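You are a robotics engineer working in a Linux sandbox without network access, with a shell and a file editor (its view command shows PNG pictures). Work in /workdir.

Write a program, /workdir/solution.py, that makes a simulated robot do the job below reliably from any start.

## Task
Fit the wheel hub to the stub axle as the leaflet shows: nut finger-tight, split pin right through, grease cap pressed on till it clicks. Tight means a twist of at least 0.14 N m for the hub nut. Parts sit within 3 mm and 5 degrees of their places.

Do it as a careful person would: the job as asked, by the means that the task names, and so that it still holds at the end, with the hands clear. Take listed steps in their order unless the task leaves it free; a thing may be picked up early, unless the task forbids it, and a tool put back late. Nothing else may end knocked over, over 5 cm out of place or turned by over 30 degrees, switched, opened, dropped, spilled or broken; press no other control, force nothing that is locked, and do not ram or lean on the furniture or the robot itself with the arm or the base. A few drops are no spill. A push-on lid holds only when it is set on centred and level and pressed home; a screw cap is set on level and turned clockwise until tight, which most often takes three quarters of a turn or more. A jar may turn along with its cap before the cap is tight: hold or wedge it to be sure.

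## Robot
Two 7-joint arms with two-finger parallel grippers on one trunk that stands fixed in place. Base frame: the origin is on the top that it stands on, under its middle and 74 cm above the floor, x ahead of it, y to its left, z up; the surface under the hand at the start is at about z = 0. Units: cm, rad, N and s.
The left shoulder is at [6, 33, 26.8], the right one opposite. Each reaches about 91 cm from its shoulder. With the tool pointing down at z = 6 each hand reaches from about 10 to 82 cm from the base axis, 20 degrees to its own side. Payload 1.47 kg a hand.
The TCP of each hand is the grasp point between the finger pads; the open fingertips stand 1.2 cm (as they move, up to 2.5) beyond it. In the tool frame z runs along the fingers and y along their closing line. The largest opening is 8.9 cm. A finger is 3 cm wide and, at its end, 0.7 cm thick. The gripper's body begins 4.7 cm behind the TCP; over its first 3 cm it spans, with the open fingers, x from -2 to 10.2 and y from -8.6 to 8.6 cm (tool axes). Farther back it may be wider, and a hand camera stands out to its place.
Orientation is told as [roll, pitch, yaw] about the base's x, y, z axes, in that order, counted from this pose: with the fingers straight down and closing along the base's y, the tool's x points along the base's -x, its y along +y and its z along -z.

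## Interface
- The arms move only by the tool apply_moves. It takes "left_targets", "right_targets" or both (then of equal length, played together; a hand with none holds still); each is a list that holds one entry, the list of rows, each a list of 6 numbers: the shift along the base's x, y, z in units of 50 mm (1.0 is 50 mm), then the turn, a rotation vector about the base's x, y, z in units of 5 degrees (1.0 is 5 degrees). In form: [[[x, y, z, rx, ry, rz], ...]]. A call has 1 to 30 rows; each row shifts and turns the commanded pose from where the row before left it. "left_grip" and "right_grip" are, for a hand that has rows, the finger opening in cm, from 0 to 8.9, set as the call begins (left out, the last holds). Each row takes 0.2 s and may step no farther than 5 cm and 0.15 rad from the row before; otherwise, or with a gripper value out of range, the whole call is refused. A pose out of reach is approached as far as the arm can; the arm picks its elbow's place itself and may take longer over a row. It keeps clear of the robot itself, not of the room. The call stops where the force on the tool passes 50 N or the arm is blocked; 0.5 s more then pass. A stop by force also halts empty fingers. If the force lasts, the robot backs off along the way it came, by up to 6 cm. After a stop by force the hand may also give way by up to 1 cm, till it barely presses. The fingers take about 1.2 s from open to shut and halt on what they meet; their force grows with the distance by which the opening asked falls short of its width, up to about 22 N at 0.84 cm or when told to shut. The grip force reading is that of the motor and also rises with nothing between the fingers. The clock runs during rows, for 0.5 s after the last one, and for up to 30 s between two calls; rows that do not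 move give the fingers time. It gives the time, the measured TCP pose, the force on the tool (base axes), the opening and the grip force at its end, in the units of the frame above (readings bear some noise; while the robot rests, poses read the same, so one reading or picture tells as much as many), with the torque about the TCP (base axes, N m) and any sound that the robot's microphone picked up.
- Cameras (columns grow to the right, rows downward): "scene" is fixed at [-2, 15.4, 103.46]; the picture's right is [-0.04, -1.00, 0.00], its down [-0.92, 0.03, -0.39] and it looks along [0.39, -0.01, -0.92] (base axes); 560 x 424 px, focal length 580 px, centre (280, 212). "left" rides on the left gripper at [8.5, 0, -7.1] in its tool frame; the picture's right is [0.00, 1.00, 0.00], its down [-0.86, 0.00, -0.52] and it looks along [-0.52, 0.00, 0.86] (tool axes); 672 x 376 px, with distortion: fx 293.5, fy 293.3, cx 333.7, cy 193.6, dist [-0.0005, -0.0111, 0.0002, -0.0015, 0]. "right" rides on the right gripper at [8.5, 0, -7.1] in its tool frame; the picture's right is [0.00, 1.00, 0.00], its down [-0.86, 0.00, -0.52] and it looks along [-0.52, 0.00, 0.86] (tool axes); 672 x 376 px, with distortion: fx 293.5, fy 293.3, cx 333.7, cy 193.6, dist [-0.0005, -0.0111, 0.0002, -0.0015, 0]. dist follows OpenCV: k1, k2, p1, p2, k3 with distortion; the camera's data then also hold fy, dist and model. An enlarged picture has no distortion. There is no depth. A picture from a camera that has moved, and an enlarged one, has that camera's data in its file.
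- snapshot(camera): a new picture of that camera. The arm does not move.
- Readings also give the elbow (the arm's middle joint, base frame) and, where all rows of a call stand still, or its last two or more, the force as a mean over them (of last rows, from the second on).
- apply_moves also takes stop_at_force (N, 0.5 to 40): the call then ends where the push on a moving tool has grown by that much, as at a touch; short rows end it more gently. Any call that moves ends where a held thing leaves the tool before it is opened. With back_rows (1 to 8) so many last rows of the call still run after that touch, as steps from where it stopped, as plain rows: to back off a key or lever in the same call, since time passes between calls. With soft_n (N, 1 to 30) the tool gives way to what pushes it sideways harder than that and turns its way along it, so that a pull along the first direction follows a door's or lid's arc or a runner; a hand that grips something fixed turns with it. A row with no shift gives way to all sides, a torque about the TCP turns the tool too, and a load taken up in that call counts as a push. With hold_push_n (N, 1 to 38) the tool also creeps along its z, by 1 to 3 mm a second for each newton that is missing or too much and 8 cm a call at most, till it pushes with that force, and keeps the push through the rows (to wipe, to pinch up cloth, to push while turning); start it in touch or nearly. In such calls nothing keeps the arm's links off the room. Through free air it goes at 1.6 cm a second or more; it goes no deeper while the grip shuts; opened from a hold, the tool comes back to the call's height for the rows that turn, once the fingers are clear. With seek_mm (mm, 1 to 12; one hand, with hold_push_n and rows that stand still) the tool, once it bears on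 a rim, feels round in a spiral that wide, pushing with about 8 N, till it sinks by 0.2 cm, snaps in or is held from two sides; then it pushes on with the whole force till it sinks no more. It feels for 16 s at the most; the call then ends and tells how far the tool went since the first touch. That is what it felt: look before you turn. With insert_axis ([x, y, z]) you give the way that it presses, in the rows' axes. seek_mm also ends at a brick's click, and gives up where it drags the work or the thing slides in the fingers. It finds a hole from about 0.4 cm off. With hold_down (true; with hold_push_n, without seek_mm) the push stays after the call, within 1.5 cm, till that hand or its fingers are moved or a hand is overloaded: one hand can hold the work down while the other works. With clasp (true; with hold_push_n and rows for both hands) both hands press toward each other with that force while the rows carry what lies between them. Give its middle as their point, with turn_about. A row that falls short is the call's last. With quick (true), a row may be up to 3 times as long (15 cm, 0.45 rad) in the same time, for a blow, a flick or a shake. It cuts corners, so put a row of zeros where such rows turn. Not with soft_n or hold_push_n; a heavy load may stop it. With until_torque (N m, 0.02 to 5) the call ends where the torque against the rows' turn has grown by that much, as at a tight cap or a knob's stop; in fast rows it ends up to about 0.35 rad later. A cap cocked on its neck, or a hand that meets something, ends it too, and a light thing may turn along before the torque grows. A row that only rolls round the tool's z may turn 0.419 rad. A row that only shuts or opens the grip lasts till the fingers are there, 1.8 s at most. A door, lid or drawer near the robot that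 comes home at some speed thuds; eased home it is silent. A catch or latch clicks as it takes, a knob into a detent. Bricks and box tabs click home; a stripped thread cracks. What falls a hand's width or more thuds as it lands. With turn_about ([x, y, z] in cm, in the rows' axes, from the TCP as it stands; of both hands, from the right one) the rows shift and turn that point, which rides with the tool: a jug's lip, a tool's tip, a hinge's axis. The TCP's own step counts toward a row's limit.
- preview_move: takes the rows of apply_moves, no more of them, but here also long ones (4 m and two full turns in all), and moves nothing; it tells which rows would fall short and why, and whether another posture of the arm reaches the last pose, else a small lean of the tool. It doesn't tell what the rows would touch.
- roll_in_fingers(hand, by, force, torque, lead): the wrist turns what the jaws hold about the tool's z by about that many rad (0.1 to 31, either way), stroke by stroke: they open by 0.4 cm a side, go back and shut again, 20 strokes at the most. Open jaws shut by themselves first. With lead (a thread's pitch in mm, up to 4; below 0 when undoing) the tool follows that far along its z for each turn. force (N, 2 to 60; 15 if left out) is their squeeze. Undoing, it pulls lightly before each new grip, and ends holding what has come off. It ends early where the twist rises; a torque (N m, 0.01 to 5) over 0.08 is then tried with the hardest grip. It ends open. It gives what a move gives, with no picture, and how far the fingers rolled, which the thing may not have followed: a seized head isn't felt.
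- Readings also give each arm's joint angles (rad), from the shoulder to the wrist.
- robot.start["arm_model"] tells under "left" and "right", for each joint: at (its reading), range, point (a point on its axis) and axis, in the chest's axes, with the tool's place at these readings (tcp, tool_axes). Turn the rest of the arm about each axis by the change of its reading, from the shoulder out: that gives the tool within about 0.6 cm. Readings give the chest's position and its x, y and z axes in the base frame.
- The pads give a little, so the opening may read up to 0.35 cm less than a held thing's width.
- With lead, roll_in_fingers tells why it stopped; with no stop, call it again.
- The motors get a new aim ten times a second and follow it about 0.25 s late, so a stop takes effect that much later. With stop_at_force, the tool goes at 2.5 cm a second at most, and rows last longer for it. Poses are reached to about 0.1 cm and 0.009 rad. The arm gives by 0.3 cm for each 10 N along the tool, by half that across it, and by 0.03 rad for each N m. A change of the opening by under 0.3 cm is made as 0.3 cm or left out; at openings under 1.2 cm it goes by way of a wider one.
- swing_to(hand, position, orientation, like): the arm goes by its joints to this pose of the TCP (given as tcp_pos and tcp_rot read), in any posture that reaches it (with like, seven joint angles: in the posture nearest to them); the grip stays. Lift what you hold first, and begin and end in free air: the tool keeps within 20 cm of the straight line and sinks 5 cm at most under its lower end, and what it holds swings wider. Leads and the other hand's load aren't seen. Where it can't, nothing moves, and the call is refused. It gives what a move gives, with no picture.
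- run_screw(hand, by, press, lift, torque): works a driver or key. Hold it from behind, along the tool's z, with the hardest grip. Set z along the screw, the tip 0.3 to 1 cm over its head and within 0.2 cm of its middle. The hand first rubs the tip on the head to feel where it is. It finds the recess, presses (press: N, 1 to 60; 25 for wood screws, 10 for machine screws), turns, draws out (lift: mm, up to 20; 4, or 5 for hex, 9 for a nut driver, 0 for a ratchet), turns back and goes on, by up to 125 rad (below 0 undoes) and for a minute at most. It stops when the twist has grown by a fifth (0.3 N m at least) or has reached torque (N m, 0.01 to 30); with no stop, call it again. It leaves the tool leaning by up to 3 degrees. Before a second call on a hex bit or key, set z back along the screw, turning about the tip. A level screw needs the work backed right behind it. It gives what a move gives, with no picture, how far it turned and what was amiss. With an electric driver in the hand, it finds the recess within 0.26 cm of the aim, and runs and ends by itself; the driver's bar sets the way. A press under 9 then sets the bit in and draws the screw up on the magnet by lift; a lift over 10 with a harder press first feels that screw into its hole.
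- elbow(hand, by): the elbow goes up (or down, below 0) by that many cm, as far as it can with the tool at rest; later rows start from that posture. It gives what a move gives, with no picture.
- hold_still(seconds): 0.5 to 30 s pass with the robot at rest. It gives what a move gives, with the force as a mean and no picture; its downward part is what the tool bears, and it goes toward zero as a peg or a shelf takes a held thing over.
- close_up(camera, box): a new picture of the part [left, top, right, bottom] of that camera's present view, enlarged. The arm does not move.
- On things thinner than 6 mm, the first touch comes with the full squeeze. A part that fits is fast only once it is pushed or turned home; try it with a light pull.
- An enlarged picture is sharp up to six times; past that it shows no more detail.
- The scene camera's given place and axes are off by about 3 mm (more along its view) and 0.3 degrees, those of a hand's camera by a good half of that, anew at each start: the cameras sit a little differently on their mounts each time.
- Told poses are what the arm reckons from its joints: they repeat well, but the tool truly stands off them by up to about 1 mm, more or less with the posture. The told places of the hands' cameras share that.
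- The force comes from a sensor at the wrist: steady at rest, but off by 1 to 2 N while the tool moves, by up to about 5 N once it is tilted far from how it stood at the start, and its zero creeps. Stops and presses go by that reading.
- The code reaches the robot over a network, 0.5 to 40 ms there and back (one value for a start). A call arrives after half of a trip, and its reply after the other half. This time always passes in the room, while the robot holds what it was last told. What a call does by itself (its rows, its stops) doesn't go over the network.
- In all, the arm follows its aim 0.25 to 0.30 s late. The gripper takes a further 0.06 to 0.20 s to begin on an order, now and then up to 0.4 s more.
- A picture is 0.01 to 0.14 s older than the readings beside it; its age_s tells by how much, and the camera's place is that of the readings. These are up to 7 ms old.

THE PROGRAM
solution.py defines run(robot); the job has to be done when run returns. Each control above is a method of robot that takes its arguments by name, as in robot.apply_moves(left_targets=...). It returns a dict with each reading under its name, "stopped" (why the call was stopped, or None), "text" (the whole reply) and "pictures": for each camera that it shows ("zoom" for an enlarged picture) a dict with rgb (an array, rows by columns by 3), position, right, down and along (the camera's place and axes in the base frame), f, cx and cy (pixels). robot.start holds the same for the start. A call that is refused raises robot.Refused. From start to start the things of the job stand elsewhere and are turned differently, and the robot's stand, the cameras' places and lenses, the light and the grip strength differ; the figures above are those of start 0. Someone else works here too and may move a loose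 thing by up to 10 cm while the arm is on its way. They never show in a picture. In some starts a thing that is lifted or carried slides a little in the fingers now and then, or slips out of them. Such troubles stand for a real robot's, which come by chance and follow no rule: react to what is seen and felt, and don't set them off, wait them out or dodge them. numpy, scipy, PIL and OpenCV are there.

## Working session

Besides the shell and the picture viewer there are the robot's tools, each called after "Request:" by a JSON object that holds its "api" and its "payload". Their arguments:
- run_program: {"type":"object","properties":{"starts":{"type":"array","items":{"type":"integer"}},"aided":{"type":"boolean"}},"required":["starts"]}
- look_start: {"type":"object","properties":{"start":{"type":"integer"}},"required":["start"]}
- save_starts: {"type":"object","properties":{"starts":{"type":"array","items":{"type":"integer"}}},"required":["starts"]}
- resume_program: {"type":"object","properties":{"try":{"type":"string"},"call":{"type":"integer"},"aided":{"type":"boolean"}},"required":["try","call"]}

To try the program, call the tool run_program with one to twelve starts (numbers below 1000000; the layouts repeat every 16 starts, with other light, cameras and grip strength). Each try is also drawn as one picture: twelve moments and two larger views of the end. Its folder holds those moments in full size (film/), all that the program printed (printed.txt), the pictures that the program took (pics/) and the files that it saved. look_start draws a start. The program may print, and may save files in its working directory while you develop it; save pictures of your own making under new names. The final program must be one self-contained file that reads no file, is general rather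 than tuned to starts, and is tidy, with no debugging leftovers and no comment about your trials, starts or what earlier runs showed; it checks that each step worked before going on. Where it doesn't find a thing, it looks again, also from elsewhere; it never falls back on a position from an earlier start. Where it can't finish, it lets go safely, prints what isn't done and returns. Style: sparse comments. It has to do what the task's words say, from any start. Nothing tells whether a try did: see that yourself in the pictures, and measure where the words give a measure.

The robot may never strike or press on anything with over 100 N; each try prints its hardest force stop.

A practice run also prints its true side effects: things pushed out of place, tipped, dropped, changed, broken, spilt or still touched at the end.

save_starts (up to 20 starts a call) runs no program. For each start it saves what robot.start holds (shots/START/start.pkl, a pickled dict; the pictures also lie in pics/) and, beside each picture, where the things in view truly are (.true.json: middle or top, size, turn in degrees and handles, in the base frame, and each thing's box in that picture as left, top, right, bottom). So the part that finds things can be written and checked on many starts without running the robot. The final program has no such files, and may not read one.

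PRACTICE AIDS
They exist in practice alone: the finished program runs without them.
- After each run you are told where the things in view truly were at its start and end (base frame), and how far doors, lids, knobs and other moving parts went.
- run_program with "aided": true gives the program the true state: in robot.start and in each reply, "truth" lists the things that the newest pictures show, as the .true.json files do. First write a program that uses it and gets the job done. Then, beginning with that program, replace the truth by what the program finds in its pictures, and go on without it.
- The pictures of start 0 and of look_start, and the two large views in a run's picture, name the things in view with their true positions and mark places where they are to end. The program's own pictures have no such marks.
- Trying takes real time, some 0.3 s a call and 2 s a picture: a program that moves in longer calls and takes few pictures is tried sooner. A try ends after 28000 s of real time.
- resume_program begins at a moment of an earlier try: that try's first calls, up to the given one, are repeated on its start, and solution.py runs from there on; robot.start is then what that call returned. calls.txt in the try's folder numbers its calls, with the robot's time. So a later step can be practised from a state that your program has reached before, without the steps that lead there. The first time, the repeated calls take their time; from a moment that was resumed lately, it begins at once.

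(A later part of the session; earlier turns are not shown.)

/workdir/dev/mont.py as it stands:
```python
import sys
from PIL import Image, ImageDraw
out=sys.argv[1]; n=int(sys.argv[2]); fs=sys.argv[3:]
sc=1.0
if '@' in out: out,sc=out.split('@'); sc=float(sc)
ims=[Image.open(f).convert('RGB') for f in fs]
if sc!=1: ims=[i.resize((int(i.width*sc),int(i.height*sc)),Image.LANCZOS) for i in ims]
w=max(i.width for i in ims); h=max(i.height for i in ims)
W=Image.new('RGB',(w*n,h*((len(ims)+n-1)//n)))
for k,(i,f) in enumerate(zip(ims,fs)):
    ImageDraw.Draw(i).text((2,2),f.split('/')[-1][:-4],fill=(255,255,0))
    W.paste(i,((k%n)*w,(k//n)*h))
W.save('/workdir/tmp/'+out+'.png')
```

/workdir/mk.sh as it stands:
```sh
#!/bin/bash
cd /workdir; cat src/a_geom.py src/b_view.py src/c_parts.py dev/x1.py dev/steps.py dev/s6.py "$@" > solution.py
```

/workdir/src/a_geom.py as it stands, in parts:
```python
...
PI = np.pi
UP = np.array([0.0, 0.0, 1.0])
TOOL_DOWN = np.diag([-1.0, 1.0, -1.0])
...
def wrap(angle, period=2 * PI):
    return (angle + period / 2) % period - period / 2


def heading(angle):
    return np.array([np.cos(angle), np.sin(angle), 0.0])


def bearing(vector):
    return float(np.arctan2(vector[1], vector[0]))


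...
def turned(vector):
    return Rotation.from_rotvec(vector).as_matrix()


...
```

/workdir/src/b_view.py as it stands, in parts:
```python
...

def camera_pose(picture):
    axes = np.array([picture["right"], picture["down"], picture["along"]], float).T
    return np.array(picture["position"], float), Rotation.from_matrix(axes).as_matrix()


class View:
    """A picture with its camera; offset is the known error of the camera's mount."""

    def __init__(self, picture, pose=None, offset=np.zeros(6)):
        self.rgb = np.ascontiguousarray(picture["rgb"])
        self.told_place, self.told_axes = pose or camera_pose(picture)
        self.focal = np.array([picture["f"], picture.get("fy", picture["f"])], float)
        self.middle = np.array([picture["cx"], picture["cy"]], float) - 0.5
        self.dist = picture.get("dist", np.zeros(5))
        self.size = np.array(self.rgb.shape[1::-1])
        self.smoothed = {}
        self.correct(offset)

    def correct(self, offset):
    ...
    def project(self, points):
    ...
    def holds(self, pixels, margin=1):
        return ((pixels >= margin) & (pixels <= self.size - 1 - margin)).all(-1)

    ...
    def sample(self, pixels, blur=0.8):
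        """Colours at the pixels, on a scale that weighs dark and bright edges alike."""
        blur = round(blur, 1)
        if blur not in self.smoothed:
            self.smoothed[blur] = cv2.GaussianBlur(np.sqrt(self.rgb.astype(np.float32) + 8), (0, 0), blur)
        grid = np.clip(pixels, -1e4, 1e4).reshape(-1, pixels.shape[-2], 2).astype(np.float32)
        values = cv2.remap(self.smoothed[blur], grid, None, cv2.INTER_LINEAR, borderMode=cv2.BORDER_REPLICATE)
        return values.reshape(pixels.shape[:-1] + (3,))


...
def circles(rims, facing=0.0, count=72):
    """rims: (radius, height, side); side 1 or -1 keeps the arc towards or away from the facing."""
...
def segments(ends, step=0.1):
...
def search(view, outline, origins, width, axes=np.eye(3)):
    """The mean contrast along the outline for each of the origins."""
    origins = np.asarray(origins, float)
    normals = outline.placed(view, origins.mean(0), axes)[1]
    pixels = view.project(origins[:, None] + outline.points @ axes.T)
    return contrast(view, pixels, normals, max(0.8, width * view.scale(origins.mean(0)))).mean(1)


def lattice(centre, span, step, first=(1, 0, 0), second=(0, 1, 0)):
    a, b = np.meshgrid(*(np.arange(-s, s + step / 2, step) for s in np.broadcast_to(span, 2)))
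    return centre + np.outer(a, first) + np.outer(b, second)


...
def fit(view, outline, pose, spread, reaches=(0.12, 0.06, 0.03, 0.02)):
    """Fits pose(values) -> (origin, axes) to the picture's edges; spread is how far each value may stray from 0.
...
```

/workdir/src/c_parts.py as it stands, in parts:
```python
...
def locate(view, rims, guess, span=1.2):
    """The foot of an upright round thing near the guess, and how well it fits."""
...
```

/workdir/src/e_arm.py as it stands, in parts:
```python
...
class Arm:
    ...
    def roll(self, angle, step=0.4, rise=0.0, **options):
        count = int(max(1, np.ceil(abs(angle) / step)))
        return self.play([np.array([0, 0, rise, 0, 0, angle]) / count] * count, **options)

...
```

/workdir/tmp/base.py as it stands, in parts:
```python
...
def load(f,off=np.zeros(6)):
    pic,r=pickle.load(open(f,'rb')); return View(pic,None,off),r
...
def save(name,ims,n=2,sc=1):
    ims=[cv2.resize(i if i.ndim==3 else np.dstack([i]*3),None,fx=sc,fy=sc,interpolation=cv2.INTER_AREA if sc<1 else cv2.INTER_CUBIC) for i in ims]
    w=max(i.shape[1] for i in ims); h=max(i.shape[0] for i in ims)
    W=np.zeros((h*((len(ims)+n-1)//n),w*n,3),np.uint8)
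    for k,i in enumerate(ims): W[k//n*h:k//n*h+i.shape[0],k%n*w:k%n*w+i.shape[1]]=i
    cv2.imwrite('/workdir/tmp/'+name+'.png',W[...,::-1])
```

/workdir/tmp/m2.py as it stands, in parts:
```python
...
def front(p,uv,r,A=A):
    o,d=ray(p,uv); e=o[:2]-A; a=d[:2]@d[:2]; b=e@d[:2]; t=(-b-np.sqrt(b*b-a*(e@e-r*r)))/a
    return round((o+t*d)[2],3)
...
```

```bash
cd /workdir/runs/010_start6 && python3 ../../dev/mont.py m@0.6 3 grease_look.png grease_over.png grease_put.png "large _look.png" "large _over.png" "large _put.png" bearin_look.png bearin_over.png bearin_put.png "wheel _look.png" "wheel _over.png" "wheel _put.png" "small _look.png" "small _over.png" "small _put.png" thrust_look.png thrust_over.png thrust_put.png "hub nu_look.png" "hub nu_over.png" cal0.png; cat printed.txt | cut -c1-220 | head -60
```

```text
[ 35.76595629 -15.18740887   0.        ]
   swing 5.4 s err [-0.01  0.01  0.  ] [-0.03, -0.0, 0.03, 0.0, 0.01, 0.0, -0.01]
cal 9.5 p [34.98, -13.9, 17.99] r [0.0, 0.0, 2.105] F [0.1, 0.0, 0.0] M [0.0, 0.03, 0.0] o 8.88 0.0
cal 10.7 p [36.02, -14.12, 23.07] r [-0.003, 0.0, 2.116] F [0.2, 0.1, -0.1] M [-0.01, 0.05, 0.0] o 8.88 0.0
cal 13.8 p [35.62, -16.15, 17.97] r [0.005, 0.002, -2.602] F [0.1, 0.1, -0.1] M [-0.01, 0.03, 0.0] o 8.88 0.1
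cal 16.9 p [37.49, -16.6, 17.91] r [-0.002, 0.0, -1.039] F [0.2, -0.1, -0.3] M [0.0, 0.05, -0.01] o 8.88 0.0
cal 18.0 p [37.53, -16.62, 23.05] r [-0.002, 0.0, -1.028] F [0.4, 0.3, -0.4] M [-0.04, 0.08, 0.01] o 8.88 0.1
cal 20.1 p [38.31, -15.56, 17.98] r [0.0, 0.002, -0.087] F [0.2, 0.0, 0.0] M [0.01, 0.04, 0.0] o 8.88 0.1
   axle [ 3.6803e+01 -1.5347e+01 -4.0000e-03] 0.71
   axle [ 3.6847e+01 -1.5303e+01 -1.1000e-02] 0.84
   axle [ 36.761 -15.527  -0.042] 0.54
   axle [ 3.6886e+01 -1.5555e+01 -9.0000e-03] 0.8
   axle [ 3.6971e+01 -1.5557e+01 -1.2000e-02] 0.81
   axle [ 3.6993e+01 -1.5399e+01 -1.5000e-02] 0.71
   after [-0.015 -0.015 -0.006]
   after [ 0.029  0.024 -0.01 ]
   after [-0.028 -0.031 -0.046]
   after [-0.035 -0.046 -0.03 ]
   after [ 0.037 -0.022 -0.018]
   after [-0.009  0.037 -0.004]
cal [-1.50000e-02 -9.86000e-02 -1.41000e-01 -2.00000e-04  1.10000e-03
 -7.00000e-04  3.68806e+01 -1.54328e+01 -2.60000e-03]
   swing 3.5 s err [-0.01 -0.03 -0.04] [-0.05, 0.0, 0.05, 0.0, 0.02, -0.0, -0.02]
brown grease seal [17.279 -1.123  0.045] 0.8 [17.1, -1.2, 0.4]
gripped 30.0 p [17.19, -1.12, 2.42] r [0.002, 0.003, -1.901] F [-0.1, 0.1, 1.7] M [0.04, 0.11, -0.01] o 5.16 0.9
   swing 2.3 s err [ 0.04 -0.03  0.05] [-0.02, -0.0, 0.02, -0.0, 0.01, -0.0, -0.01]
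over 37.6 p [36.99, -15.29, 15.98] r [-0.005, 0.0, 2.278] F [0.2, -0.2, -0.3] M [0.03, 0.05, 0.0] o 5.08 0.0
    err [ 0.07   0.084 13.607]
      T brown grease seal [16.4, -1.2, 0.4] [0.0, 0.7] 78.0 0 {}
down 42.4 p [36.96, -15.32, 8.5] r [-0.004, 0.0, 2.269] F [-0.7, -0.6, 1.3] M [0.02, 0.0, 0.01] o 5.08 0.0
      | stopped in row 21 (right hand): the force on the tool changed by as much as was asked; the commanded pose now lies on the row's line, as far along as the tool got
    foot [0.038 0.053 6.127]
      T brown grease seal [16.4, -1.2, 0.4] [0.0, 0.7] 78.0 0 {}
   swing 4.6 s err [0.02 0.01 0.04] [0.05, -0.0, -0.04, -0.0, -0.01, 0.0, 0.02]
large taper bearing [ 44.369 -20.939   0.058] 0.88 [44.1, -20.9, 0.8]
gripped 56.2 p [44.42, -21.02, 2.55] r [-0.002, 0.004, -0.866] F [-0.6, -0.1, 2.8] M [-0.01, 0.06, 0.0] o 4.76 27.7
   swing 4.5 s err [ 0.02 -0.    0.  ] [-0.03, 0.0, 0.03, -0.0, 0.02, 0.0, -0.02]
over 65.8 p [36.82, -15.39, 16.15] r [-0.009, 0.0, 2.272] F [0.5, -0.2, -1.0] M [0.04, 0.08, 0.01] o 4.4 27.3
    err [-3.000e-03 -1.900e-02  1.366e+01]
      T large taper bearing [36.8, -15.4, 13.6] [12.8, 14.5] 153.0 1 {}
down 69.3 p [36.78, -15.44, 11.39] r [0.002, 0.0, 2.262] F [-0.7, -2.4, -0.1] M [-0.08, 0.12, 0.0] o 4.36 26.2
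      | stopped in row 14 (right hand): the force on the tool changed by as much as was asked; the commanded pose now lies on the row's line, as far along as the tool got
    foot [-0.065 -0.087  8.901]
      T large taper bearing [36.7, -15.6, 5.8] [5.0, 6.5] 154.0 0 {}
   swing 2.4 s err [-0.04  0.04 -0.03] [-0.01, -0.0, 0.01, 0.0, 0.01, -0.0, -0.01]
black bearing spacer [ 2.6025e+01 -2.0664e+01 -1.2000e-02] 0.89 [25.9, -20.8, 1.1]
gripped 80.3 p [26.05, -20.59, 3.28] r [-0.002, 0.0, -2.592] F [-0.1, 0.1, 0.2] M [0.02, 0.05, 0.01] o 3.4 28.5
   swing 2.3 s err [-0.    0.03  0.03] [-0.04, 0.0, 0.03, -0.0, 0.01, 0.0, -0.01]
over 88.0 p [36.94, -15.48, 16.77] r [-0.003, 0.002, 2.264] F [0.0, -0.3, -0.5] M [0.04, 0.0, 0.0] o 3.4 28.2
    err [-1.100e-02 -3.600e-02  1.348e+01]
      T black bearing spacer [36.8, -15.3, 14.6] [13.4, 15.7] -15.0 0 {}
down 91.8 p [36.92, -15.57, 11.54] r [-0.002, 0.002, 2.264] F [0.3, -0.6, -0.3] M [-0.05, 0.09, 0.0] o 3.4 27.8
      | stopped in row 16 (right hand): the force on the tool changed by as much as was asked; the commanded pose now lies on the row's line, as far along as the tool got
    foot [-0.033 -0.128  8.25 ]
      T black bearing spacer [36.8, -15.6, 7.6] [6.5, 8.8] -11.0 0 {}
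   swing 2.2 s err [-0.02  0.04 -0.02] [-0.05, 0.0, 0.04, -0.0, 0.02, -0.0, -0.02]
wheel hub [30.299 -6.575  0.031] 0.84 [30.1, -6.7, 2.7]
gripped 103.1 p [30.35, -6.62, 5.91] r [0.002, 0.011, -2.478] F [-0.3, 0.4, 0.6] M [0.17, 0.23, 0.04] o 5.2 27.9
   swing 2.9 s err [-0.03 -0.04 -0.07] [-0.04, -0.0, 0.04, 0.0, 0.02, -0.0, -0.02]
over 111.6 p [36.9, -15.53, 19.47] r [0.005, 0.003, 2.271] F [0.3, 0.0, -8.7] M [0.0, 0.04, 0.0] o 5.2 27.6
```

View /workdir/tmp/m.png

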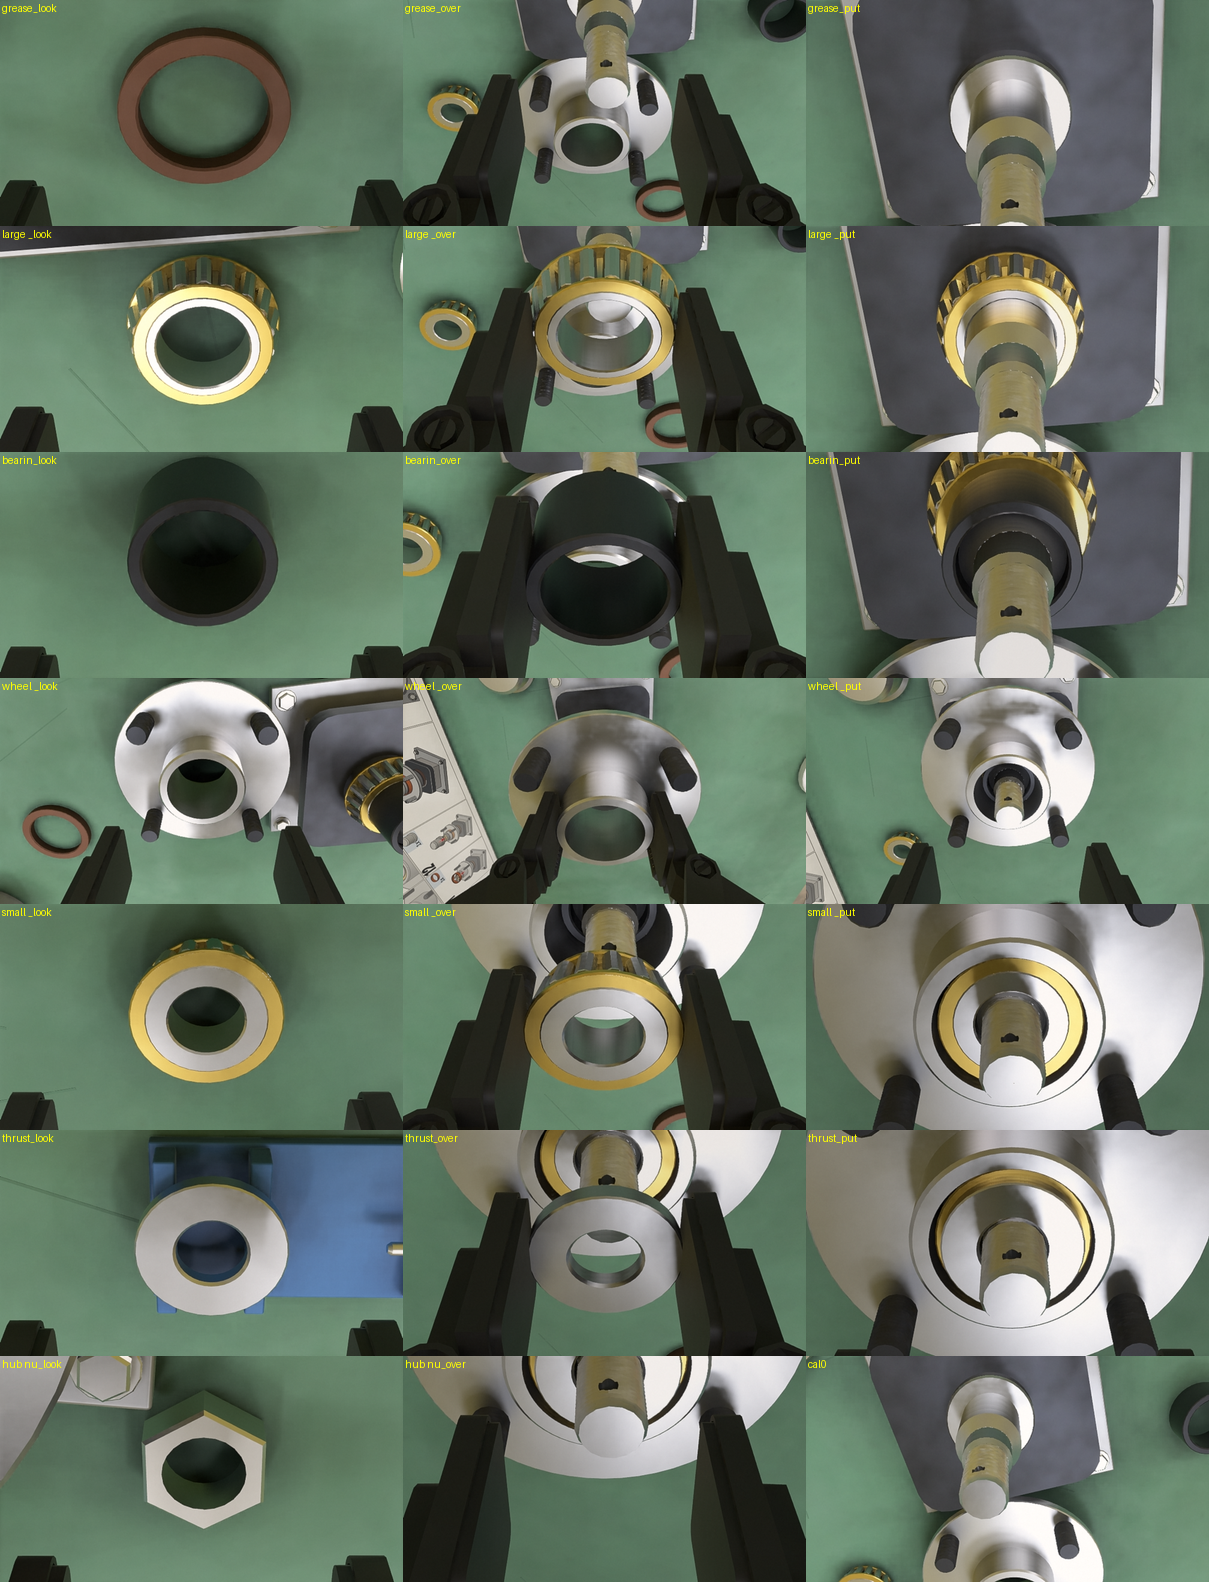

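```bash
cd /workdir/runs && python3 ../dev/mont.py m@0.55 3 009_start6/grease_grip.png 009_start6/grease_over.png 009_start6/grease_put.png 015_start6/centri_look.png 015_start6/centri_over.png 015_start6/centri_put.png 015_start6/grease_look.png 015_start6/grease_over.png 015_start6/cap99.png "013_start6/nut lo_look.png" "013_start6/nut lo_over.png" "013_start6/nut lo_put.png" 013_start6/pin0.png 016_start6/pin4.png 016_start6/free0.png; grep -E "^(gripped|over|down)|foot" 009_start6/printed.txt | cut -c1-150 | head -12
```

```text
gripped 30.6 p [17.41, -0.96, 2.66] r [-0.002, 0.003, -1.902] F [1.9, -1.9, 9.9] M [-0.01, -0.03, -0.03] o 2.8 27.6
over 38.2 p [36.89, -15.59, 16.23] r [0.0, 0.002, 2.269] F [0.2, 0.0, -0.2] M [0.0, 0.04, -0.01] o 2.76 27.7
down 43.4 p [36.9, -15.56, 8.5] r [-0.002, 0.002, 2.269] F [0.5, -0.2, 0.0] M [0.03, 0.08, 0.0] o 5.6 28.0
    foot [-0.     0.065  5.885]
gripped 54.5 p [44.44, -20.88, 5.16] r [-0.04, 0.014, -2.424] F [0.3, 0.3, -0.2] M [-0.05, 0.05, 0.0] o 0.0 22.2
over 62.1 p [37.12, -15.49, 18.65] r [0.0, 0.002, 2.271] F [0.3, -0.2, -0.2] M [0.03, 0.06, 0.0] o 0.0 22.0
down 64.8 p [37.16, -15.52, 15.6] r [0.0, 0.002, 2.271] F [0.7, 0.3, 0.4] M [-0.03, 0.09, 0.0] o 0.0 21.7
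    foot [ 0.058 -0.022 10.552]
gripped 76.8 p [26.09, -20.6, 3.4] r [-0.004, 0.0, -2.59] F [0.2, 0.2, 0.2] M [0.02, 0.06, 0.01] o 3.4 28.3
over 84.2 p [37.01, -15.42, 17.04] r [0.003, -0.004, 2.264] F [0.3, -0.4, -0.4] M [0.05, 0.06, 0.0] o 3.4 28.4
down 88.1 p [36.97, -15.5, 11.68] r [0.002, 0.004, 2.262] F [-0.1, -1.6, 0.3] M [-0.04, 0.09, 0.0] o 3.4 28.3
    foot [ 3.000e-03 -9.000e-02  8.308e+00]
```

View /workdir/tmp/m.png

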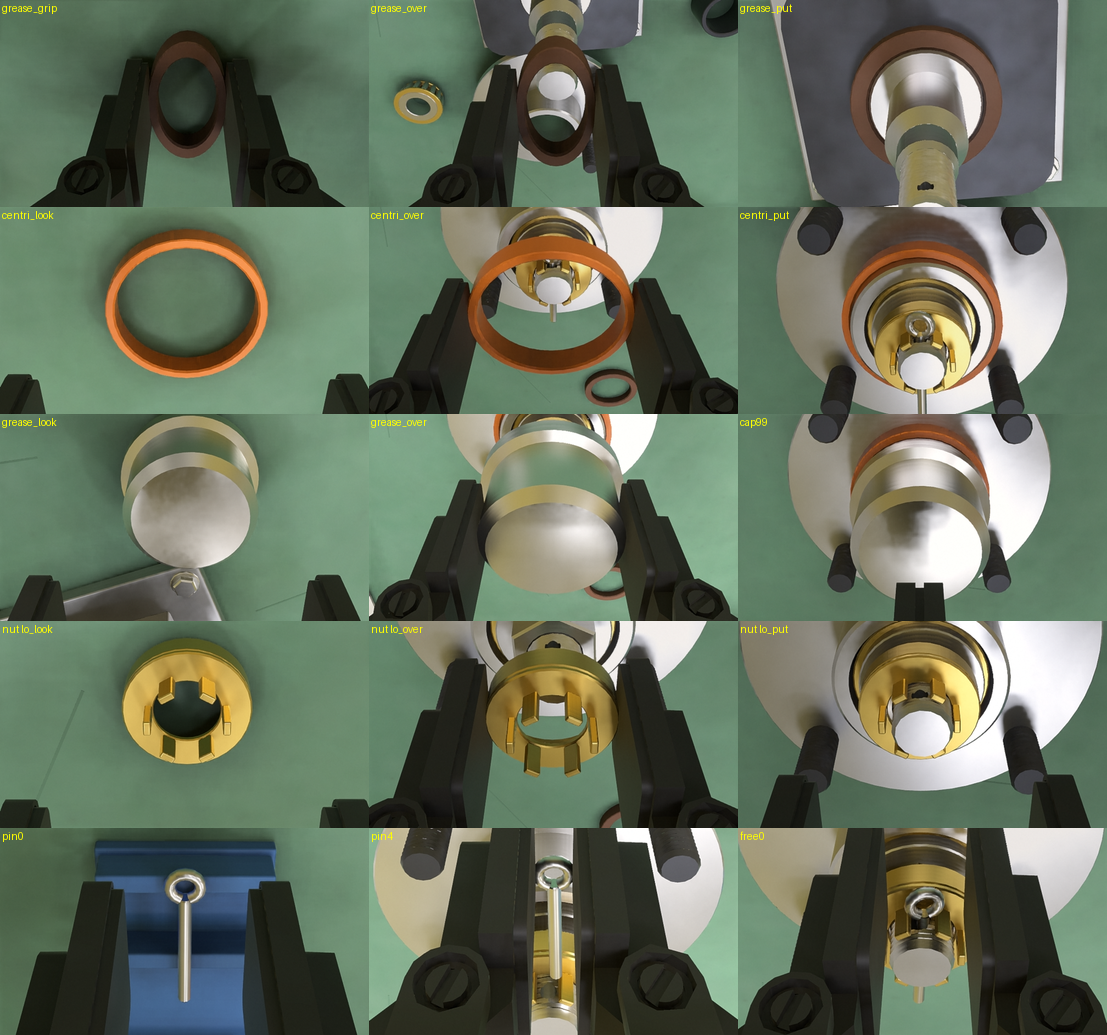

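```bash
cd /workdir && cat > tmp/t6.py <<'E'
exec(open('/workdir/tmp/base.py').read())
def tint(rgb):
    logs=np.log(cv2.GaussianBlur(rgb.astype(np.float32),(0,0),1)+12); return logs[...,1:2]-logs[...,::2]
R=[]
for s in range(76):
    d=pickle.load(open(f'shots/{s}/start.pkl','rb'))
    for c in ('left','right'):
        rgb=d['pictures'][c]['rgb']; t=tint(rgb); g=(t[...,0]>.15)&(t[...,1]>.05)
        if g.mean()>.05: R.append([*np.median(t[g],0),*np.std(t[g],0),np.median(rgb[g][:,1])])
R=np.array(R); print(len(R)); print(np.percentile(R,[0,5,50,95,100],axis=0))
def ortho(v,c,z,half=9,res=.05):
    a=np.arange(-half,half,res); P=np.stack(np.broadcast_arrays(c[0]+a[None],c[1]-a[:,None],z),-1)
    return cv2.remap(v.rgb,v.project(P).astype(np.float32),None,cv2.INTER_CUBIC)
ims=[]
for k in (0,1,3):
    v,r=load(glob.glob('runs/003_start0/axle*.pkl')[k]) if 0 else (None,None)
print(glob.glob('runs/003_start0/*.pkl')[:30]); print(glob.glob('runs/009_start6/cal*.pkl'))
E
python3 tmp/t6.py; cat dev/e1.py | head -30; ls runs/003_start0/pics | head -20
```

```text
152
[[  0.168   0.111   0.011   0.016 108.   ]
 [  0.222   0.155   0.016   0.019 118.   ]
 [  0.279   0.206   0.021   0.028 140.5  ]
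 [  0.326   0.261   0.03    0.051 167.   ]
 [  0.366   0.28    0.039   0.074 186.   ]]
['runs/003_start0/axletop_1.pkl', 'runs/003_start0/washertop_0.pkl', 'runs/003_start0/pintop_0.pkl', 'runs/003_start0/captop_0.pkl', 'runs/003_start0/nuttop_0.pkl', 'runs/003_start0/locktop_0.pkl', 'runs/003_start0/axletop_0.pkl', 'runs/003_start0/axle0_1.pkl', 'runs/003_start0/spacertop_0.pkl', 'runs/003_start0/axle1_0.pkl', 'runs/003_start0/axle2_0.pkl', 'runs/003_start0/capside_0.pkl', 'runs/003_start0/axle1_1.pkl', 'runs/003_start0/axle2_1.pkl', 'runs/003_start0/washerside_0.pkl', 'runs/003_start0/lockside_0.pkl', 'runs/003_start0/sealtop_0.pkl', 'runs/003_start0/pinside_0.pkl', 'runs/003_start0/axle0_0.pkl', 'runs/003_start0/nutside_0.pkl']
['runs/009_start6/cal2.pkl', 'runs/009_start6/cal.pkl', 'runs/009_start6/cal3.pkl', 'runs/009_start6/cal5.pkl', 'runs/009_start6/cal0.pkl', 'runs/009_start6/cal4.pkl', 'runs/009_start6/cal1.pkl']
def run(robot):
    b=B(robot); h='right'
    A=np.array([34.2,12.9,0])
    T={t['name']:np.array(t['centre']) for t in robot.start['truth']['things']} if isinstance(robot.start['truth'],dict) else {t['name']:np.array(t['centre']) for t in robot.start['truth']}
    print(robot.start['truth'])
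    b.go('left',[25,62,40])
    def look(P,yaw,back,zc,name,halves,pitch=0):
        R=rot(yaw,pitch)
        cam=np.array([P[0]-back*np.cos(yaw),P[1]-back*np.sin(yaw),zc])
        b.go(h,cam-R@np.array([8.5,0,-7.1]),R,fix=1); b.show(h,name)
        for i,(z,hf) in enumerate(halves): b.zoom(h,[P[0],P[1],z],hf,f'{name}_{i}')
    b.go(h,[32,10,25])
    for i,yaw in enumerate([0,.8,1.57]):
        look(A,yaw,14,23,f'axle{i}',[(7,8),(10.5,2.2)])
    look(A,0.8,0,28,'axletop',[(11,8),(11,2)],pitch=.3)
    for n,k in [('grease cap','cap'),('slotted nut lock','lock'),('hub nut','nut'),('thrust washer','washer'),('split pin','pin'),('black bearing spacer','spacer'),('brown grease seal','seal')]:
        P=T[n]
        b.rel(h,[0,0,24-b.pose(h)[0][2]])
        yaw=.8
        look(P,yaw,0,24,k+'top',[(P[2],3.3 if k in('cap','seal') else 2.2)],pitch=.3)
        if k in('lock','nut','pin','washer','cap'):
            look(P,yaw,12,14,k+'side',[(P[2],3.3 if k in('cap','seal') else 2.2)])
000_left.json
000_left.png
000_right.json
000_right.png
000_scene.json
000_scene.png
006_zoom.json
006_zoom.png
007_zoom.json
007_zoom.png
010_zoom.json
010_zoom.png
011_zoom.json
011_zoom.png
015_zoom.json
015_zoom.png
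016_zoom.json
016_zoom.png
019_zoom.json
019_zoom.png
```

```bash
cd /workdir && cat > tmp/t7.py <<'E'
exec(open('/workdir/tmp/base.py').read())
def ortho(v,c,z,half=8,res=.04,yaw=0):
    a=np.arange(-half,half,res); P=c+UP*z+a[None,:,None]*heading(yaw)-a[:,None,None]*heading(yaw+PI/2)
    im=cv2.remap(v.rgb,v.project(P).astype(np.float32),None,cv2.INTER_CUBIC)
    for k in range(-7,8):
        p=int((k+half)/res); im[p,::4]=(255,0,0) if k%5==0 else (0,0,255); im[::4,p]=(255,0,0) if k%5==0 else (0,0,255)
    return im
ims=[]
for n in ('axletop_0','axle0_0','axle2_0'):
    d=pickle.load(open(f'runs/003_start0/{n}.pkl','rb')); pic=d[0] if isinstance(d,tuple) else d
    v=View(pic); c,q=locate(v,[(0.7,13.0,0),(2.03,5,1)],np.array([34.2,12.9,0])); print(c,q)
    ims+= [ortho(v,c,z,yaw=np.radians(-135)) for z in (4.2,.7)]
save('m',ims[::2]+ims[1::2],3)
E
python3 tmp/t7.py
```

```text
[34.081 12.952 -0.009] 1.0
[34.131 12.885 -0.031] 0.905462384223938
[33.93  13.064 -0.026] 1.0
```

View /workdir/tmp/m.png

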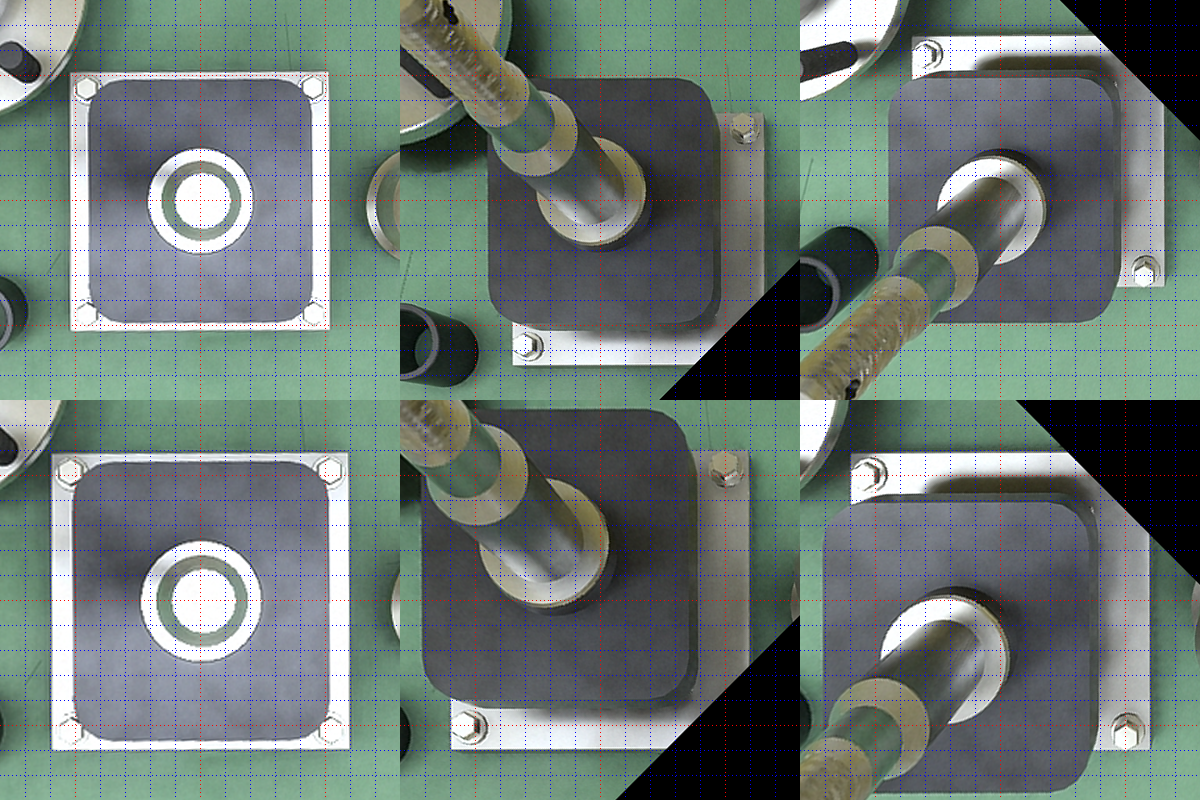

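```bash
cd /workdir && python3 - <<'E'
import re
s=open('src/b_view.py').read()
s=s.replace('''class View:
    """A picture with its camera; offset is the known error of the camera's mount."""

    def __init__(self, picture, pose=None, offset=np.zeros(6)):
        self.rgb = np.ascontiguousarray(picture["rgb"])
''','''def tints(rgb):
    """Green over red and green over blue, as logarithms: these hardly change with the light."""
    logs = np.log(cv2.GaussianBlur(rgb.astype(np.float32), (0, 0), 1.0) + 4)
    return logs[..., 1:2] - logs[..., ::2]


def bench_tint(rgb):
    """The tint of the bench's green top as this camera shows it."""
    seen, tint = tints(rgb).reshape(-1, 2), BENCH_TINT
    for within in (0.18, 0.12, 0.08):
        near = seen[np.linalg.norm(seen - tint, axis=1) < within]
        if len(near) > 2000:
            tint = np.median(near, 0)
    return tint


class View:
    """A picture with its camera; offset is the known error of the camera's mount."""

    def __init__(self, picture, pose=None, offset=np.zeros(6), bench=BENCH_TINT):
        self.rgb = np.ascontiguousarray(picture["rgb"])
        self.tint = tints(self.rgb) - bench + BENCH_TINT
        self.bare = np.linalg.norm(self.tint - BENCH_TINT, axis=-1) < 0.13
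''')
s=s.replace('''def camera_pose(picture):''','''BENCH_TINT = np.array([0.30, 0.22])


def camera_pose(picture):''')
s=s.replace('''        grid = np.clip(pixels, -1e4, 1e4).reshape(-1, pixels.shape[-2], 2).astype(np.float32)
        values = cv2.remap(self.smoothed[blur], grid, None, cv2.INTER_LINEAR, borderMode=cv2.BORDER_REPLICATE)
        return values.reshape(pixels.shape[:-1] + (3,))
''','''        return read_off(self.smoothed[blur], pixels)

    def lookup(self, image, points):
        """The image's values where the points show; 0 outside the picture."""
        pixels = self.project(points)
        return read_off(image.astype(np.float32), pixels) * self.holds(pixels)


def read_off(image, pixels):
    grid = np.clip(pixels, -1e4, 1e4).reshape(-1, pixels.shape[-2], 2).astype(np.float32)
    values = [cv2.remap(image, grid[first:first + 30000], None, cv2.INTER_LINEAR, borderMode=cv2.BORDER_REPLICATE)
              for first in range(0, len(grid), 30000)]
    return np.concatenate(values).reshape(pixels.shape[:-1] + image.shape[2:])
''')
open('src/b_view.py','w').write(s)
E
cat > src/d_find.py <<'E'


# ---------------------------------------------------------------- the axle and the leaflet

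def rectangle(half_x, half_y, z, corner=0.0):
    x, y = half_x - corner, half_y - corner
    return [[(s * half_x, -y, z), (s * half_x, y, z)] for s in (1, -1)] + \
           [[(-x, s * half_y, z), (x, s * half_y, z)] for s in (1, -1)]


AXLE_TOP, HOLE_HEIGHT = 13.0, 12.37
AXLE_RIMS = [(0.7, AXLE_TOP, 0), (2.03, 5.0, 1)]
DARK_PLATE, BASE_PLATE = rectangle(4.48, 4.87, 4.2, 1.6), rectangle(5.93, 5.93, 0.7, 0.2)
LEAFLET_HALF_WIDTH, LEAFLET_HALF_DEPTH, LEAFLET_HEIGHT = 21.0, 9.65, 26.5


def best_pose(views, outline, origins, yaws, width):
    """The score, origin and yaw at which the outline lies best on edges."""
    scores = np.array([sum(search(view, outline, origins, width, turned(UP * yaw)) for view in views) for yaw in yaws])
    row, column = np.unravel_index(scores.argmax(), scores.shape)
    return scores.max() / len(views), origins[column], yaws[row]


def plate_candidates(views):
    """Places where something dark grey, of the size of the axle's plate, stands on the bench."""
    grid = lattice(np.array([45.0, 0, 0]), (45, 85), 1.0)
    plate, around = circles([(3, 4.2, 0), (4.2, 4.2, 0)], count=12), circles([(10, 0, 0), (13, 0, 0)], count=12)
    score = 0
    for view in views:
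        light = view.rgb[..., 1]
        grey = (np.linalg.norm(view.tint - [0, -0.08], axis=-1) < 0.16) & (light < 1.1 * np.median(light[view.bare]))
        score = score + (view.lookup(grey & (light > 35), grid[:, None] + plate.points).mean(1)
                         * np.minimum(view.lookup(view.bare, grid[:, None] + around.points).mean(1), 0.4))
    for _ in range(4):
        best = grid[score.argmax()]
        if score.max() > 0.08:
            yield best
        score[np.linalg.norm(grid - best, axis=1) < 7] = 0


def fit_axle(view, guess):
    """The axle's foot, the direction of its cross hole, and how well plate and shaft fit."""
    coarse = segments(DARK_PLATE + BASE_PLATE, 0.8)
    _, foot, yaw = best_pose([view], coarse, lattice(guess, 2.5, 0.25), np.arange(0, PI, 0.06), 0.2)
    fits = []
    for start in (yaw, yaw + PI / 2):
        facing = bearing(view.place - foot) - start
        outline = segments(DARK_PLATE, 0.15) + segments(BASE_PLATE, 0.4) + circles(AXLE_RIMS, facing)
        values, _ = fit(view, outline, lambda v: (foot + [v[0], v[1], 0], turned(UP * (start + v[2]))), [1, 1, 0.2],
                        (0.3, 0.15, 0.07, 0.04))
        found, turn = foot + [values[0], values[1], 0], start + values[2]
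        fits.append((search(view, outline, [found], 0.07, turned(UP * turn))[0], found, turn))
    quality, foot, yaw = max(fits, key=lambda entry: entry[0])
    return foot, yaw, quality


def on_leaflet(across, up):
    """Points on the leaflet's face in its own frame, whose x points out of its front."""
    across, up = np.broadcast_arrays(across, up)
    return np.stack([LEAFLET_HALF_DEPTH * (1 - up), LEAFLET_HALF_WIDTH * across, LEAFLET_HEIGHT * up], -1).reshape(-1, 3)


def fit_leaflet(views, axle):
    """The leaflet's middle, the way that it faces, and how well it fits."""
    corners = on_leaflet(np.array([-1, 1, 1, -1]), np.array([0, 0, 1, 1]))
    border = segments(list(zip(corners, np.roll(corners, 1, 0))), 2.0)
    inside = on_leaflet(np.linspace(-0.92, 0.92, 7)[:, None], np.array([0.06, 0.3, 0.6, 0.93]))
    before = on_leaflet(np.linspace(-0.9, 0.9, 9), 0) + [1.5, 0, 0]
    paper = [np.linalg.norm(view.tint - [-0.03, 0.08], axis=-1) < 0.15 for view in views]
    best = (0, None, None)
    for facing in np.arange(0, 2 * PI, 0.07):
        axes = turned(UP * facing)
        middles = lattice(axle - 34 * axes[:, 0], (22, 30), 1.5, axes[:, 0], axes[:, 1])
        scores = sum(view.lookup(mask, middles[:, None] + inside @ axes.T).mean(1)
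                     * view.lookup(view.bare, middles[:, None] + before @ axes.T).mean(1)
                     for view, mask in zip(views, paper))
        best = max(best, (scores.max(), middles[scores.argmax()], facing), key=lambda entry: entry[0])
    cover, middle, facing = best
    if middle is None:
        return None, None, 0
    for span, step in ((4, 0.6), (0.6, 0.2)):
        edges, middle, facing = best_pose(views, border, lattice(middle, span, step),
                                          facing + np.arange(-5, 6) * step / 25, step)
    return middle, facing, edges * cover / len(views)
E
sed -i '/^AXLE_TOP/d;/^AXLE_RIMS/d' src/c_parts.py
cat > tmp/base.py <<'E'
import sys,pickle,glob,json,time
for f in ['a_geom','b_view','c_parts','d_find']: exec(open('/workdir/src/'+f+'.py').read())
np.set_printoptions(precision=3,suppress=True,linewidth=160)
def pose(r,h='right'): return np.array(r[h+'_tcp_pos']),Rotation.from_euler('xyz',r[h+'_tcp_rot']).as_matrix()@TOOL_DOWN
def load(f,off=np.zeros(6)):
    pic,r=pickle.load(open(f,'rb')); return View(pic,None,off),r
def view_of(d,bench=None):
    v=View.__new__(View); v.__dict__.update(d); v.smoothed={}
    v.bench=bench_tint(v.rgb) if bench is None else bench
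    v.tint=tints(v.rgb)-v.bench+BENCH_TINT; v.bare=np.linalg.norm(v.tint-BENCH_TINT,axis=-1)<.13
    return v
def views_of(f): return [view_of(d) for d in pickle.load(open(f,'rb'))]
def truth(s):
    T={}
    for f in glob.glob(f'/workdir/shots/{s}/pics/*.true.json'):
        for t in json.load(open(f))['things']: T[t['name']]=t
    return T
def park(s): return views_of(f'/workdir/runs/02{0 if s<12 else 1}_start{s}/park.pkl')
def draw(im,v,o,origin,axes=np.eye(3),col=(255,0,0)):
    for p in v.project(origin+o.points@axes.T):
        if abs(p).max()<2000: cv2.circle(im,(int(round(p[0])),int(round(p[1]))),0,col,-1)
    return im
def save(name,ims,n=2,sc=1):
    ims=[cv2.resize(i if i.ndim==3 else np.dstack([i]*3),None,fx=sc,fy=sc,interpolation=cv2.INTER_AREA if sc<1 else cv2.INTER_CUBIC) for i in ims]
    w=max(i.shape[1] for i in ims); h=max(i.shape[0] for i in ims)
    W=np.zeros((h*((len(ims)+n-1)//n),w*n,3),np.uint8)
    for k,i in enumerate(ims): W[k//n*h:k//n*h+i.shape[0],k%n*w:k%n*w+i.shape[1]]=i
    cv2.imwrite('/workdir/tmp/'+name+'.png',W[...,::-1])
E
cat > tmp/t8.py <<'E'
exec(open('/workdir/tmp/base.py').read())
for s in range(16):
    V=park(s)[:2]; t=time.time(); C=list(plate_candidates(V)); out=[]
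    for c in C:
        out.append([fit_axle(v,c) for v in V])
    print(s,[(c[:2].tolist(),[round(o[2],2) for o in oo]) for c,oo in zip(C,out)],[ (o[0][:2].round(1).tolist(),round(np.degrees(wrap(o[1],PI)),1)) for o in out[0]],round(time.time()-t,1))
    m,f,q=fit_leaflet(V,out[0][0][0]); L=[truth(k).get('leaflet') for k in range(s,76,16)]; L=[l for l in L if l]
    print('     leaflet',m[:2].round(1),round(np.degrees(wrap(f+PI/2)),1),round(q,2),[(l['centre'][:2],l['yaw']) for l in L[:1]],round(time.time()-t,1))
E
python3 tmp/t8.py
```

```text
0 [([34.0, 13.0], [np.float32(0.63), np.float32(0.74)]), ([45.0, -4.0], [np.float32(0.37), np.float32(0.4)]), ([29.0, 18.0], [np.float32(0.38), np.float32(0.34)]), ([29.0, 8.0], [np.float32(0.29), np.float32(0.47)])] [([34.1, 12.7], np.float64(44.9)), ([34.0, 13.0], np.float64(45.2))] 1.7
     leaflet [60.6 -0.9] -139.5 0.37 [([60.0, -0.7], -140.0)] 2.2
1 [([33.0, -19.0], [np.float32(0.71), np.float32(0.64)]), ([63.0, -19.0], [np.float32(0.44), np.float32(0.4)]), ([28.0, -14.0], [np.float32(0.46), np.float32(0.36)]), ([54.0, -10.0], [np.float32(0.38), np.float32(0.31)])] [([33.3, -19.6], np.float64(-45.4)), ([33.4, -19.1], np.float64(-45.1))] 1.6
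     leaflet [57.9 -3.5] -40.5 0.36 [([56.7, -4.3], -43.0)] 2.2
2 [([35.0, -27.0], [np.float32(0.64), np.float32(0.77)]), ([55.0, -42.0], [np.float32(0.43), np.float32(0.44)]), ([42.0, -9.0], [np.float32(0.4), np.float32(0.38)]), ([60.0, -48.0], [np.float32(0.42), np.float32(0.45)])] [([35.2, -27.0], np.float64(90.0)), ([34.6, -26.9], np.float64(-89.9))] 1.6
     leaflet [ 63.3 -28.9] -93.5 0.43 [([62.6, -29.1], -94.0)] 2.1
3 [([25.0, 23.0], [np.float32(0.71), np.float32(0.7)]), ([45.0, 6.0], [np.float32(0.37), np.float32(0.41)]), ([27.0, 30.0], [np.float32(0.39), np.float32(0.4)]), ([47.0, 15.0], [np.float32(0.38), np.float32(0.35)])] [([25.1, 23.1], np.float64(-89.9)), ([25.1, 23.3], np.float64(89.6))] 1.6
     leaflet [55.  17.2] -102.9 0.43 [([52.9, 17.7], -100.0)] 2.1
4 [([37.0, -16.0], [np.float32(0.7), np.float32(0.65)]), ([62.0, -10.0], [np.float32(0.46), np.float32(0.42)]), ([33.0, -10.0], [np.float32(0.36), np.float32(0.37)]), ([45.0, 13.0], [np.float32(0.41), np.float32(0.36)])] [([37.3, -15.9], np.float64(-45.0)), ([36.9, -15.4], np.float64(-45.0))] 1.5
     leaflet [58.5  4.8] -50.3 0.46 [([58.0, 4.6], -50.0)] 2.1
5 [([34.0, 20.0], [np.float32(0.64), np.float32(0.65)]), ([41.0, -6.0], [np.float32(0.38), np.float32(0.39)]), ([29.0, 15.0], [np.float32(0.28), np.float32(0.45)]), ([42.0, -13.0], [np.float32(0.41), np.float32(0.41)])] [([34.3, 19.8], np.float64(45.0)), ([33.9, 19.5], np.float64(44.5))] 1.6
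     leaflet [55.1 -0.4] -131.8 0.36 [([54.7, -0.3], -132.0)] 2.1
6 [([37.0, -15.0], [np.float32(0.68), np.float32(0.68)]), ([59.0, -6.0], [np.float32(0.43), np.float32(0.4)]), ([32.0, -10.0], [np.float32(0.47), np.float32(0.33)]), ([41.0, 18.0], [np.float32(0.43), np.float32(0.32)])] [([37.2, -16.3], np.float64(-44.9)), ([37.1, -15.4], np.float64(-45.3))] 1.6
     leaflet [55.4 10.4] -49.4 0.42 [([54.7, 10.0], -50.0)] 2.1
7 [([36.0, -16.0], [np.float32(0.69), np.float32(0.66)]), ([65.0, -17.0], [np.float32(0.4), np.float32(0.4)]), ([58.0, -6.0], [np.float32(0.34), np.float32(0.4)]), ([32.0, -10.0], [np.float32(0.47), np.float32(0.31)])] [([36.5, -15.7], np.float64(-45.3)), ([36.5, -15.1], np.float64(-44.8))] 1.7
     leaflet [62.6 -0.9] -55.7 0.36 [([62.0, -1.6], -52.0)] 2.2
8 [([37.0, -16.0], [np.float32(0.7), np.float32(0.7)]), ([65.0, -13.0], [np.float32(0.4), np.float32(0.38)]), ([47.0, 6.0], [np.float32(0.39), np.float32(0.3)]), ([33.0, -10.0], [np.float32(0.47), np.float32(0.24)])] [([36.9, -15.9], np.float64(-45.0)), ([36.9, -15.7], np.float64(-45.1))] 1.6
     leaflet [60.3  1.3] -44.9 0.4 [([60.0, 1.4], -45.0)] 2.1
9 [([35.0, -27.0], [np.float32(0.56), np.float32(0.63)]), ([58.0, -34.0], [np.float32(0.43), np.float32(0.45)]), ([28.0, -29.0], [np.float32(0.32), np.float32(0.4)]), ([31.0, -21.0], [np.float32(0.37), np.float32(0.33)])] [([35.2, -27.3], np.float64(-89.9)), ([35.2, -26.6], np.float64(-89.9))] 1.6
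     leaflet [ 64.4 -19. ] -85.5 0.41 [([63.9, -18.9], -86.0)] 2.1
10 [([30.0, -16.0], [np.float32(0.72), np.float32(0.67)]), ([59.0, -14.0], [np.float32(0.41), np.float32(0.44)]), ([25.0, -11.0], [np.float32(0.49), np.float32(0.26)]), ([51.0, -3.0], [np.float32(0.39), np.float32(0.35)])] [([29.4, -15.1], np.float64(-45.3)), ([29.9, -15.7], np.float64(-45.1))] 1.5
     leaflet [53.4  0.6] -42.3 0.39 [([52.8, 0.4], -43.0)] 2.0
11 [([37.0, -15.0], [np.float32(0.66), np.float32(0.63)]), ([32.0, -10.0], [np.float32(0.38), np.float32(0.34)]), ([33.0, -21.0], [np.float32(0.27), np.float32(0.4)]), ([48.0, 8.0], [np.float32(0.35), np.float32(0.4)])] [([37.1, -15.6], np.float64(-45.2)), ([36.7, -15.4], np.float64(-45.0))] 1.6
     leaflet [62.2  2.1] -42.3 0.41 [([61.9, 1.9], -42.0)] 2.1
12 [([35.0, -27.0], [np.float32(0.57), np.float32(0.69)]), ([58.0, -45.0], [np.float32(0.41), np.float32(0.45)]), ([58.0, -33.0], [np.float32(0.33), np.float32(0.33)]), ([28.0, -27.0], [np.float32(0.3), np.float32(0.33)])] [([34.8, -27.5], np.float64(-89.6)), ([34.9, -26.8], np.float64(90.0))] 1.6
     leaflet [ 63.1 -29.4] -80.6 0.42 [([63.1, -29.9], -81.0)] 2.1
13 [([30.0, -9.0], [np.float32(0.71), np.float32(0.66)]), ([59.0, -11.0], [np.float32(0.39), np.float32(0.38)]), ([27.0, -2.0], [np.float32(0.38), np.float32(0.32)]), ([53.0, 0.0], [np.float32(0.36), np.float32(0.3)])] [([29.7, -8.6], np.float64(-45.1)), ([29.5, -8.9], np.float64(-44.9))] 1.6
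     leaflet [56.9  4.2] -55.3 0.41 [([56.9, 4.1], -55.0)] 2.1
14 [([34.0, 20.0], [np.float32(0.69), np.float32(0.67)]), ([41.0, -3.0], [np.float32(0.43), np.float32(0.44)]), ([29.0, 15.0], [np.float32(0.36), np.float32(0.48)]), ([49.0, 4.0], [np.float32(0.4), np.float32(0.34)])] [([33.9, 19.8], np.float64(44.9)), ([33.9, 19.7], np.float64(44.7))] 1.6
     leaflet [54.9  2.8] -132.7 0.4 [([55.0, 3.2], -133.0)] 2.2
15 [([33.0, -12.0], [np.float32(0.72), np.float32(0.63)]), ([56.0, -11.0], [np.float32(0.42), np.float32(0.44)]), ([38.0, 13.0], [np.float32(0.41), np.float32(0.35)]), ([28.0, -7.0], [np.float32(0.46), np.float32(0.32)])] [([33.4, -12.2], np.float64(-45.1)), ([33.3, -11.9], np.float64(-44.9))] 1.7
     leaflet [52.2  4.5] -51.2 0.43 [([51.9, 4.3], -51.0)] 2.2
```

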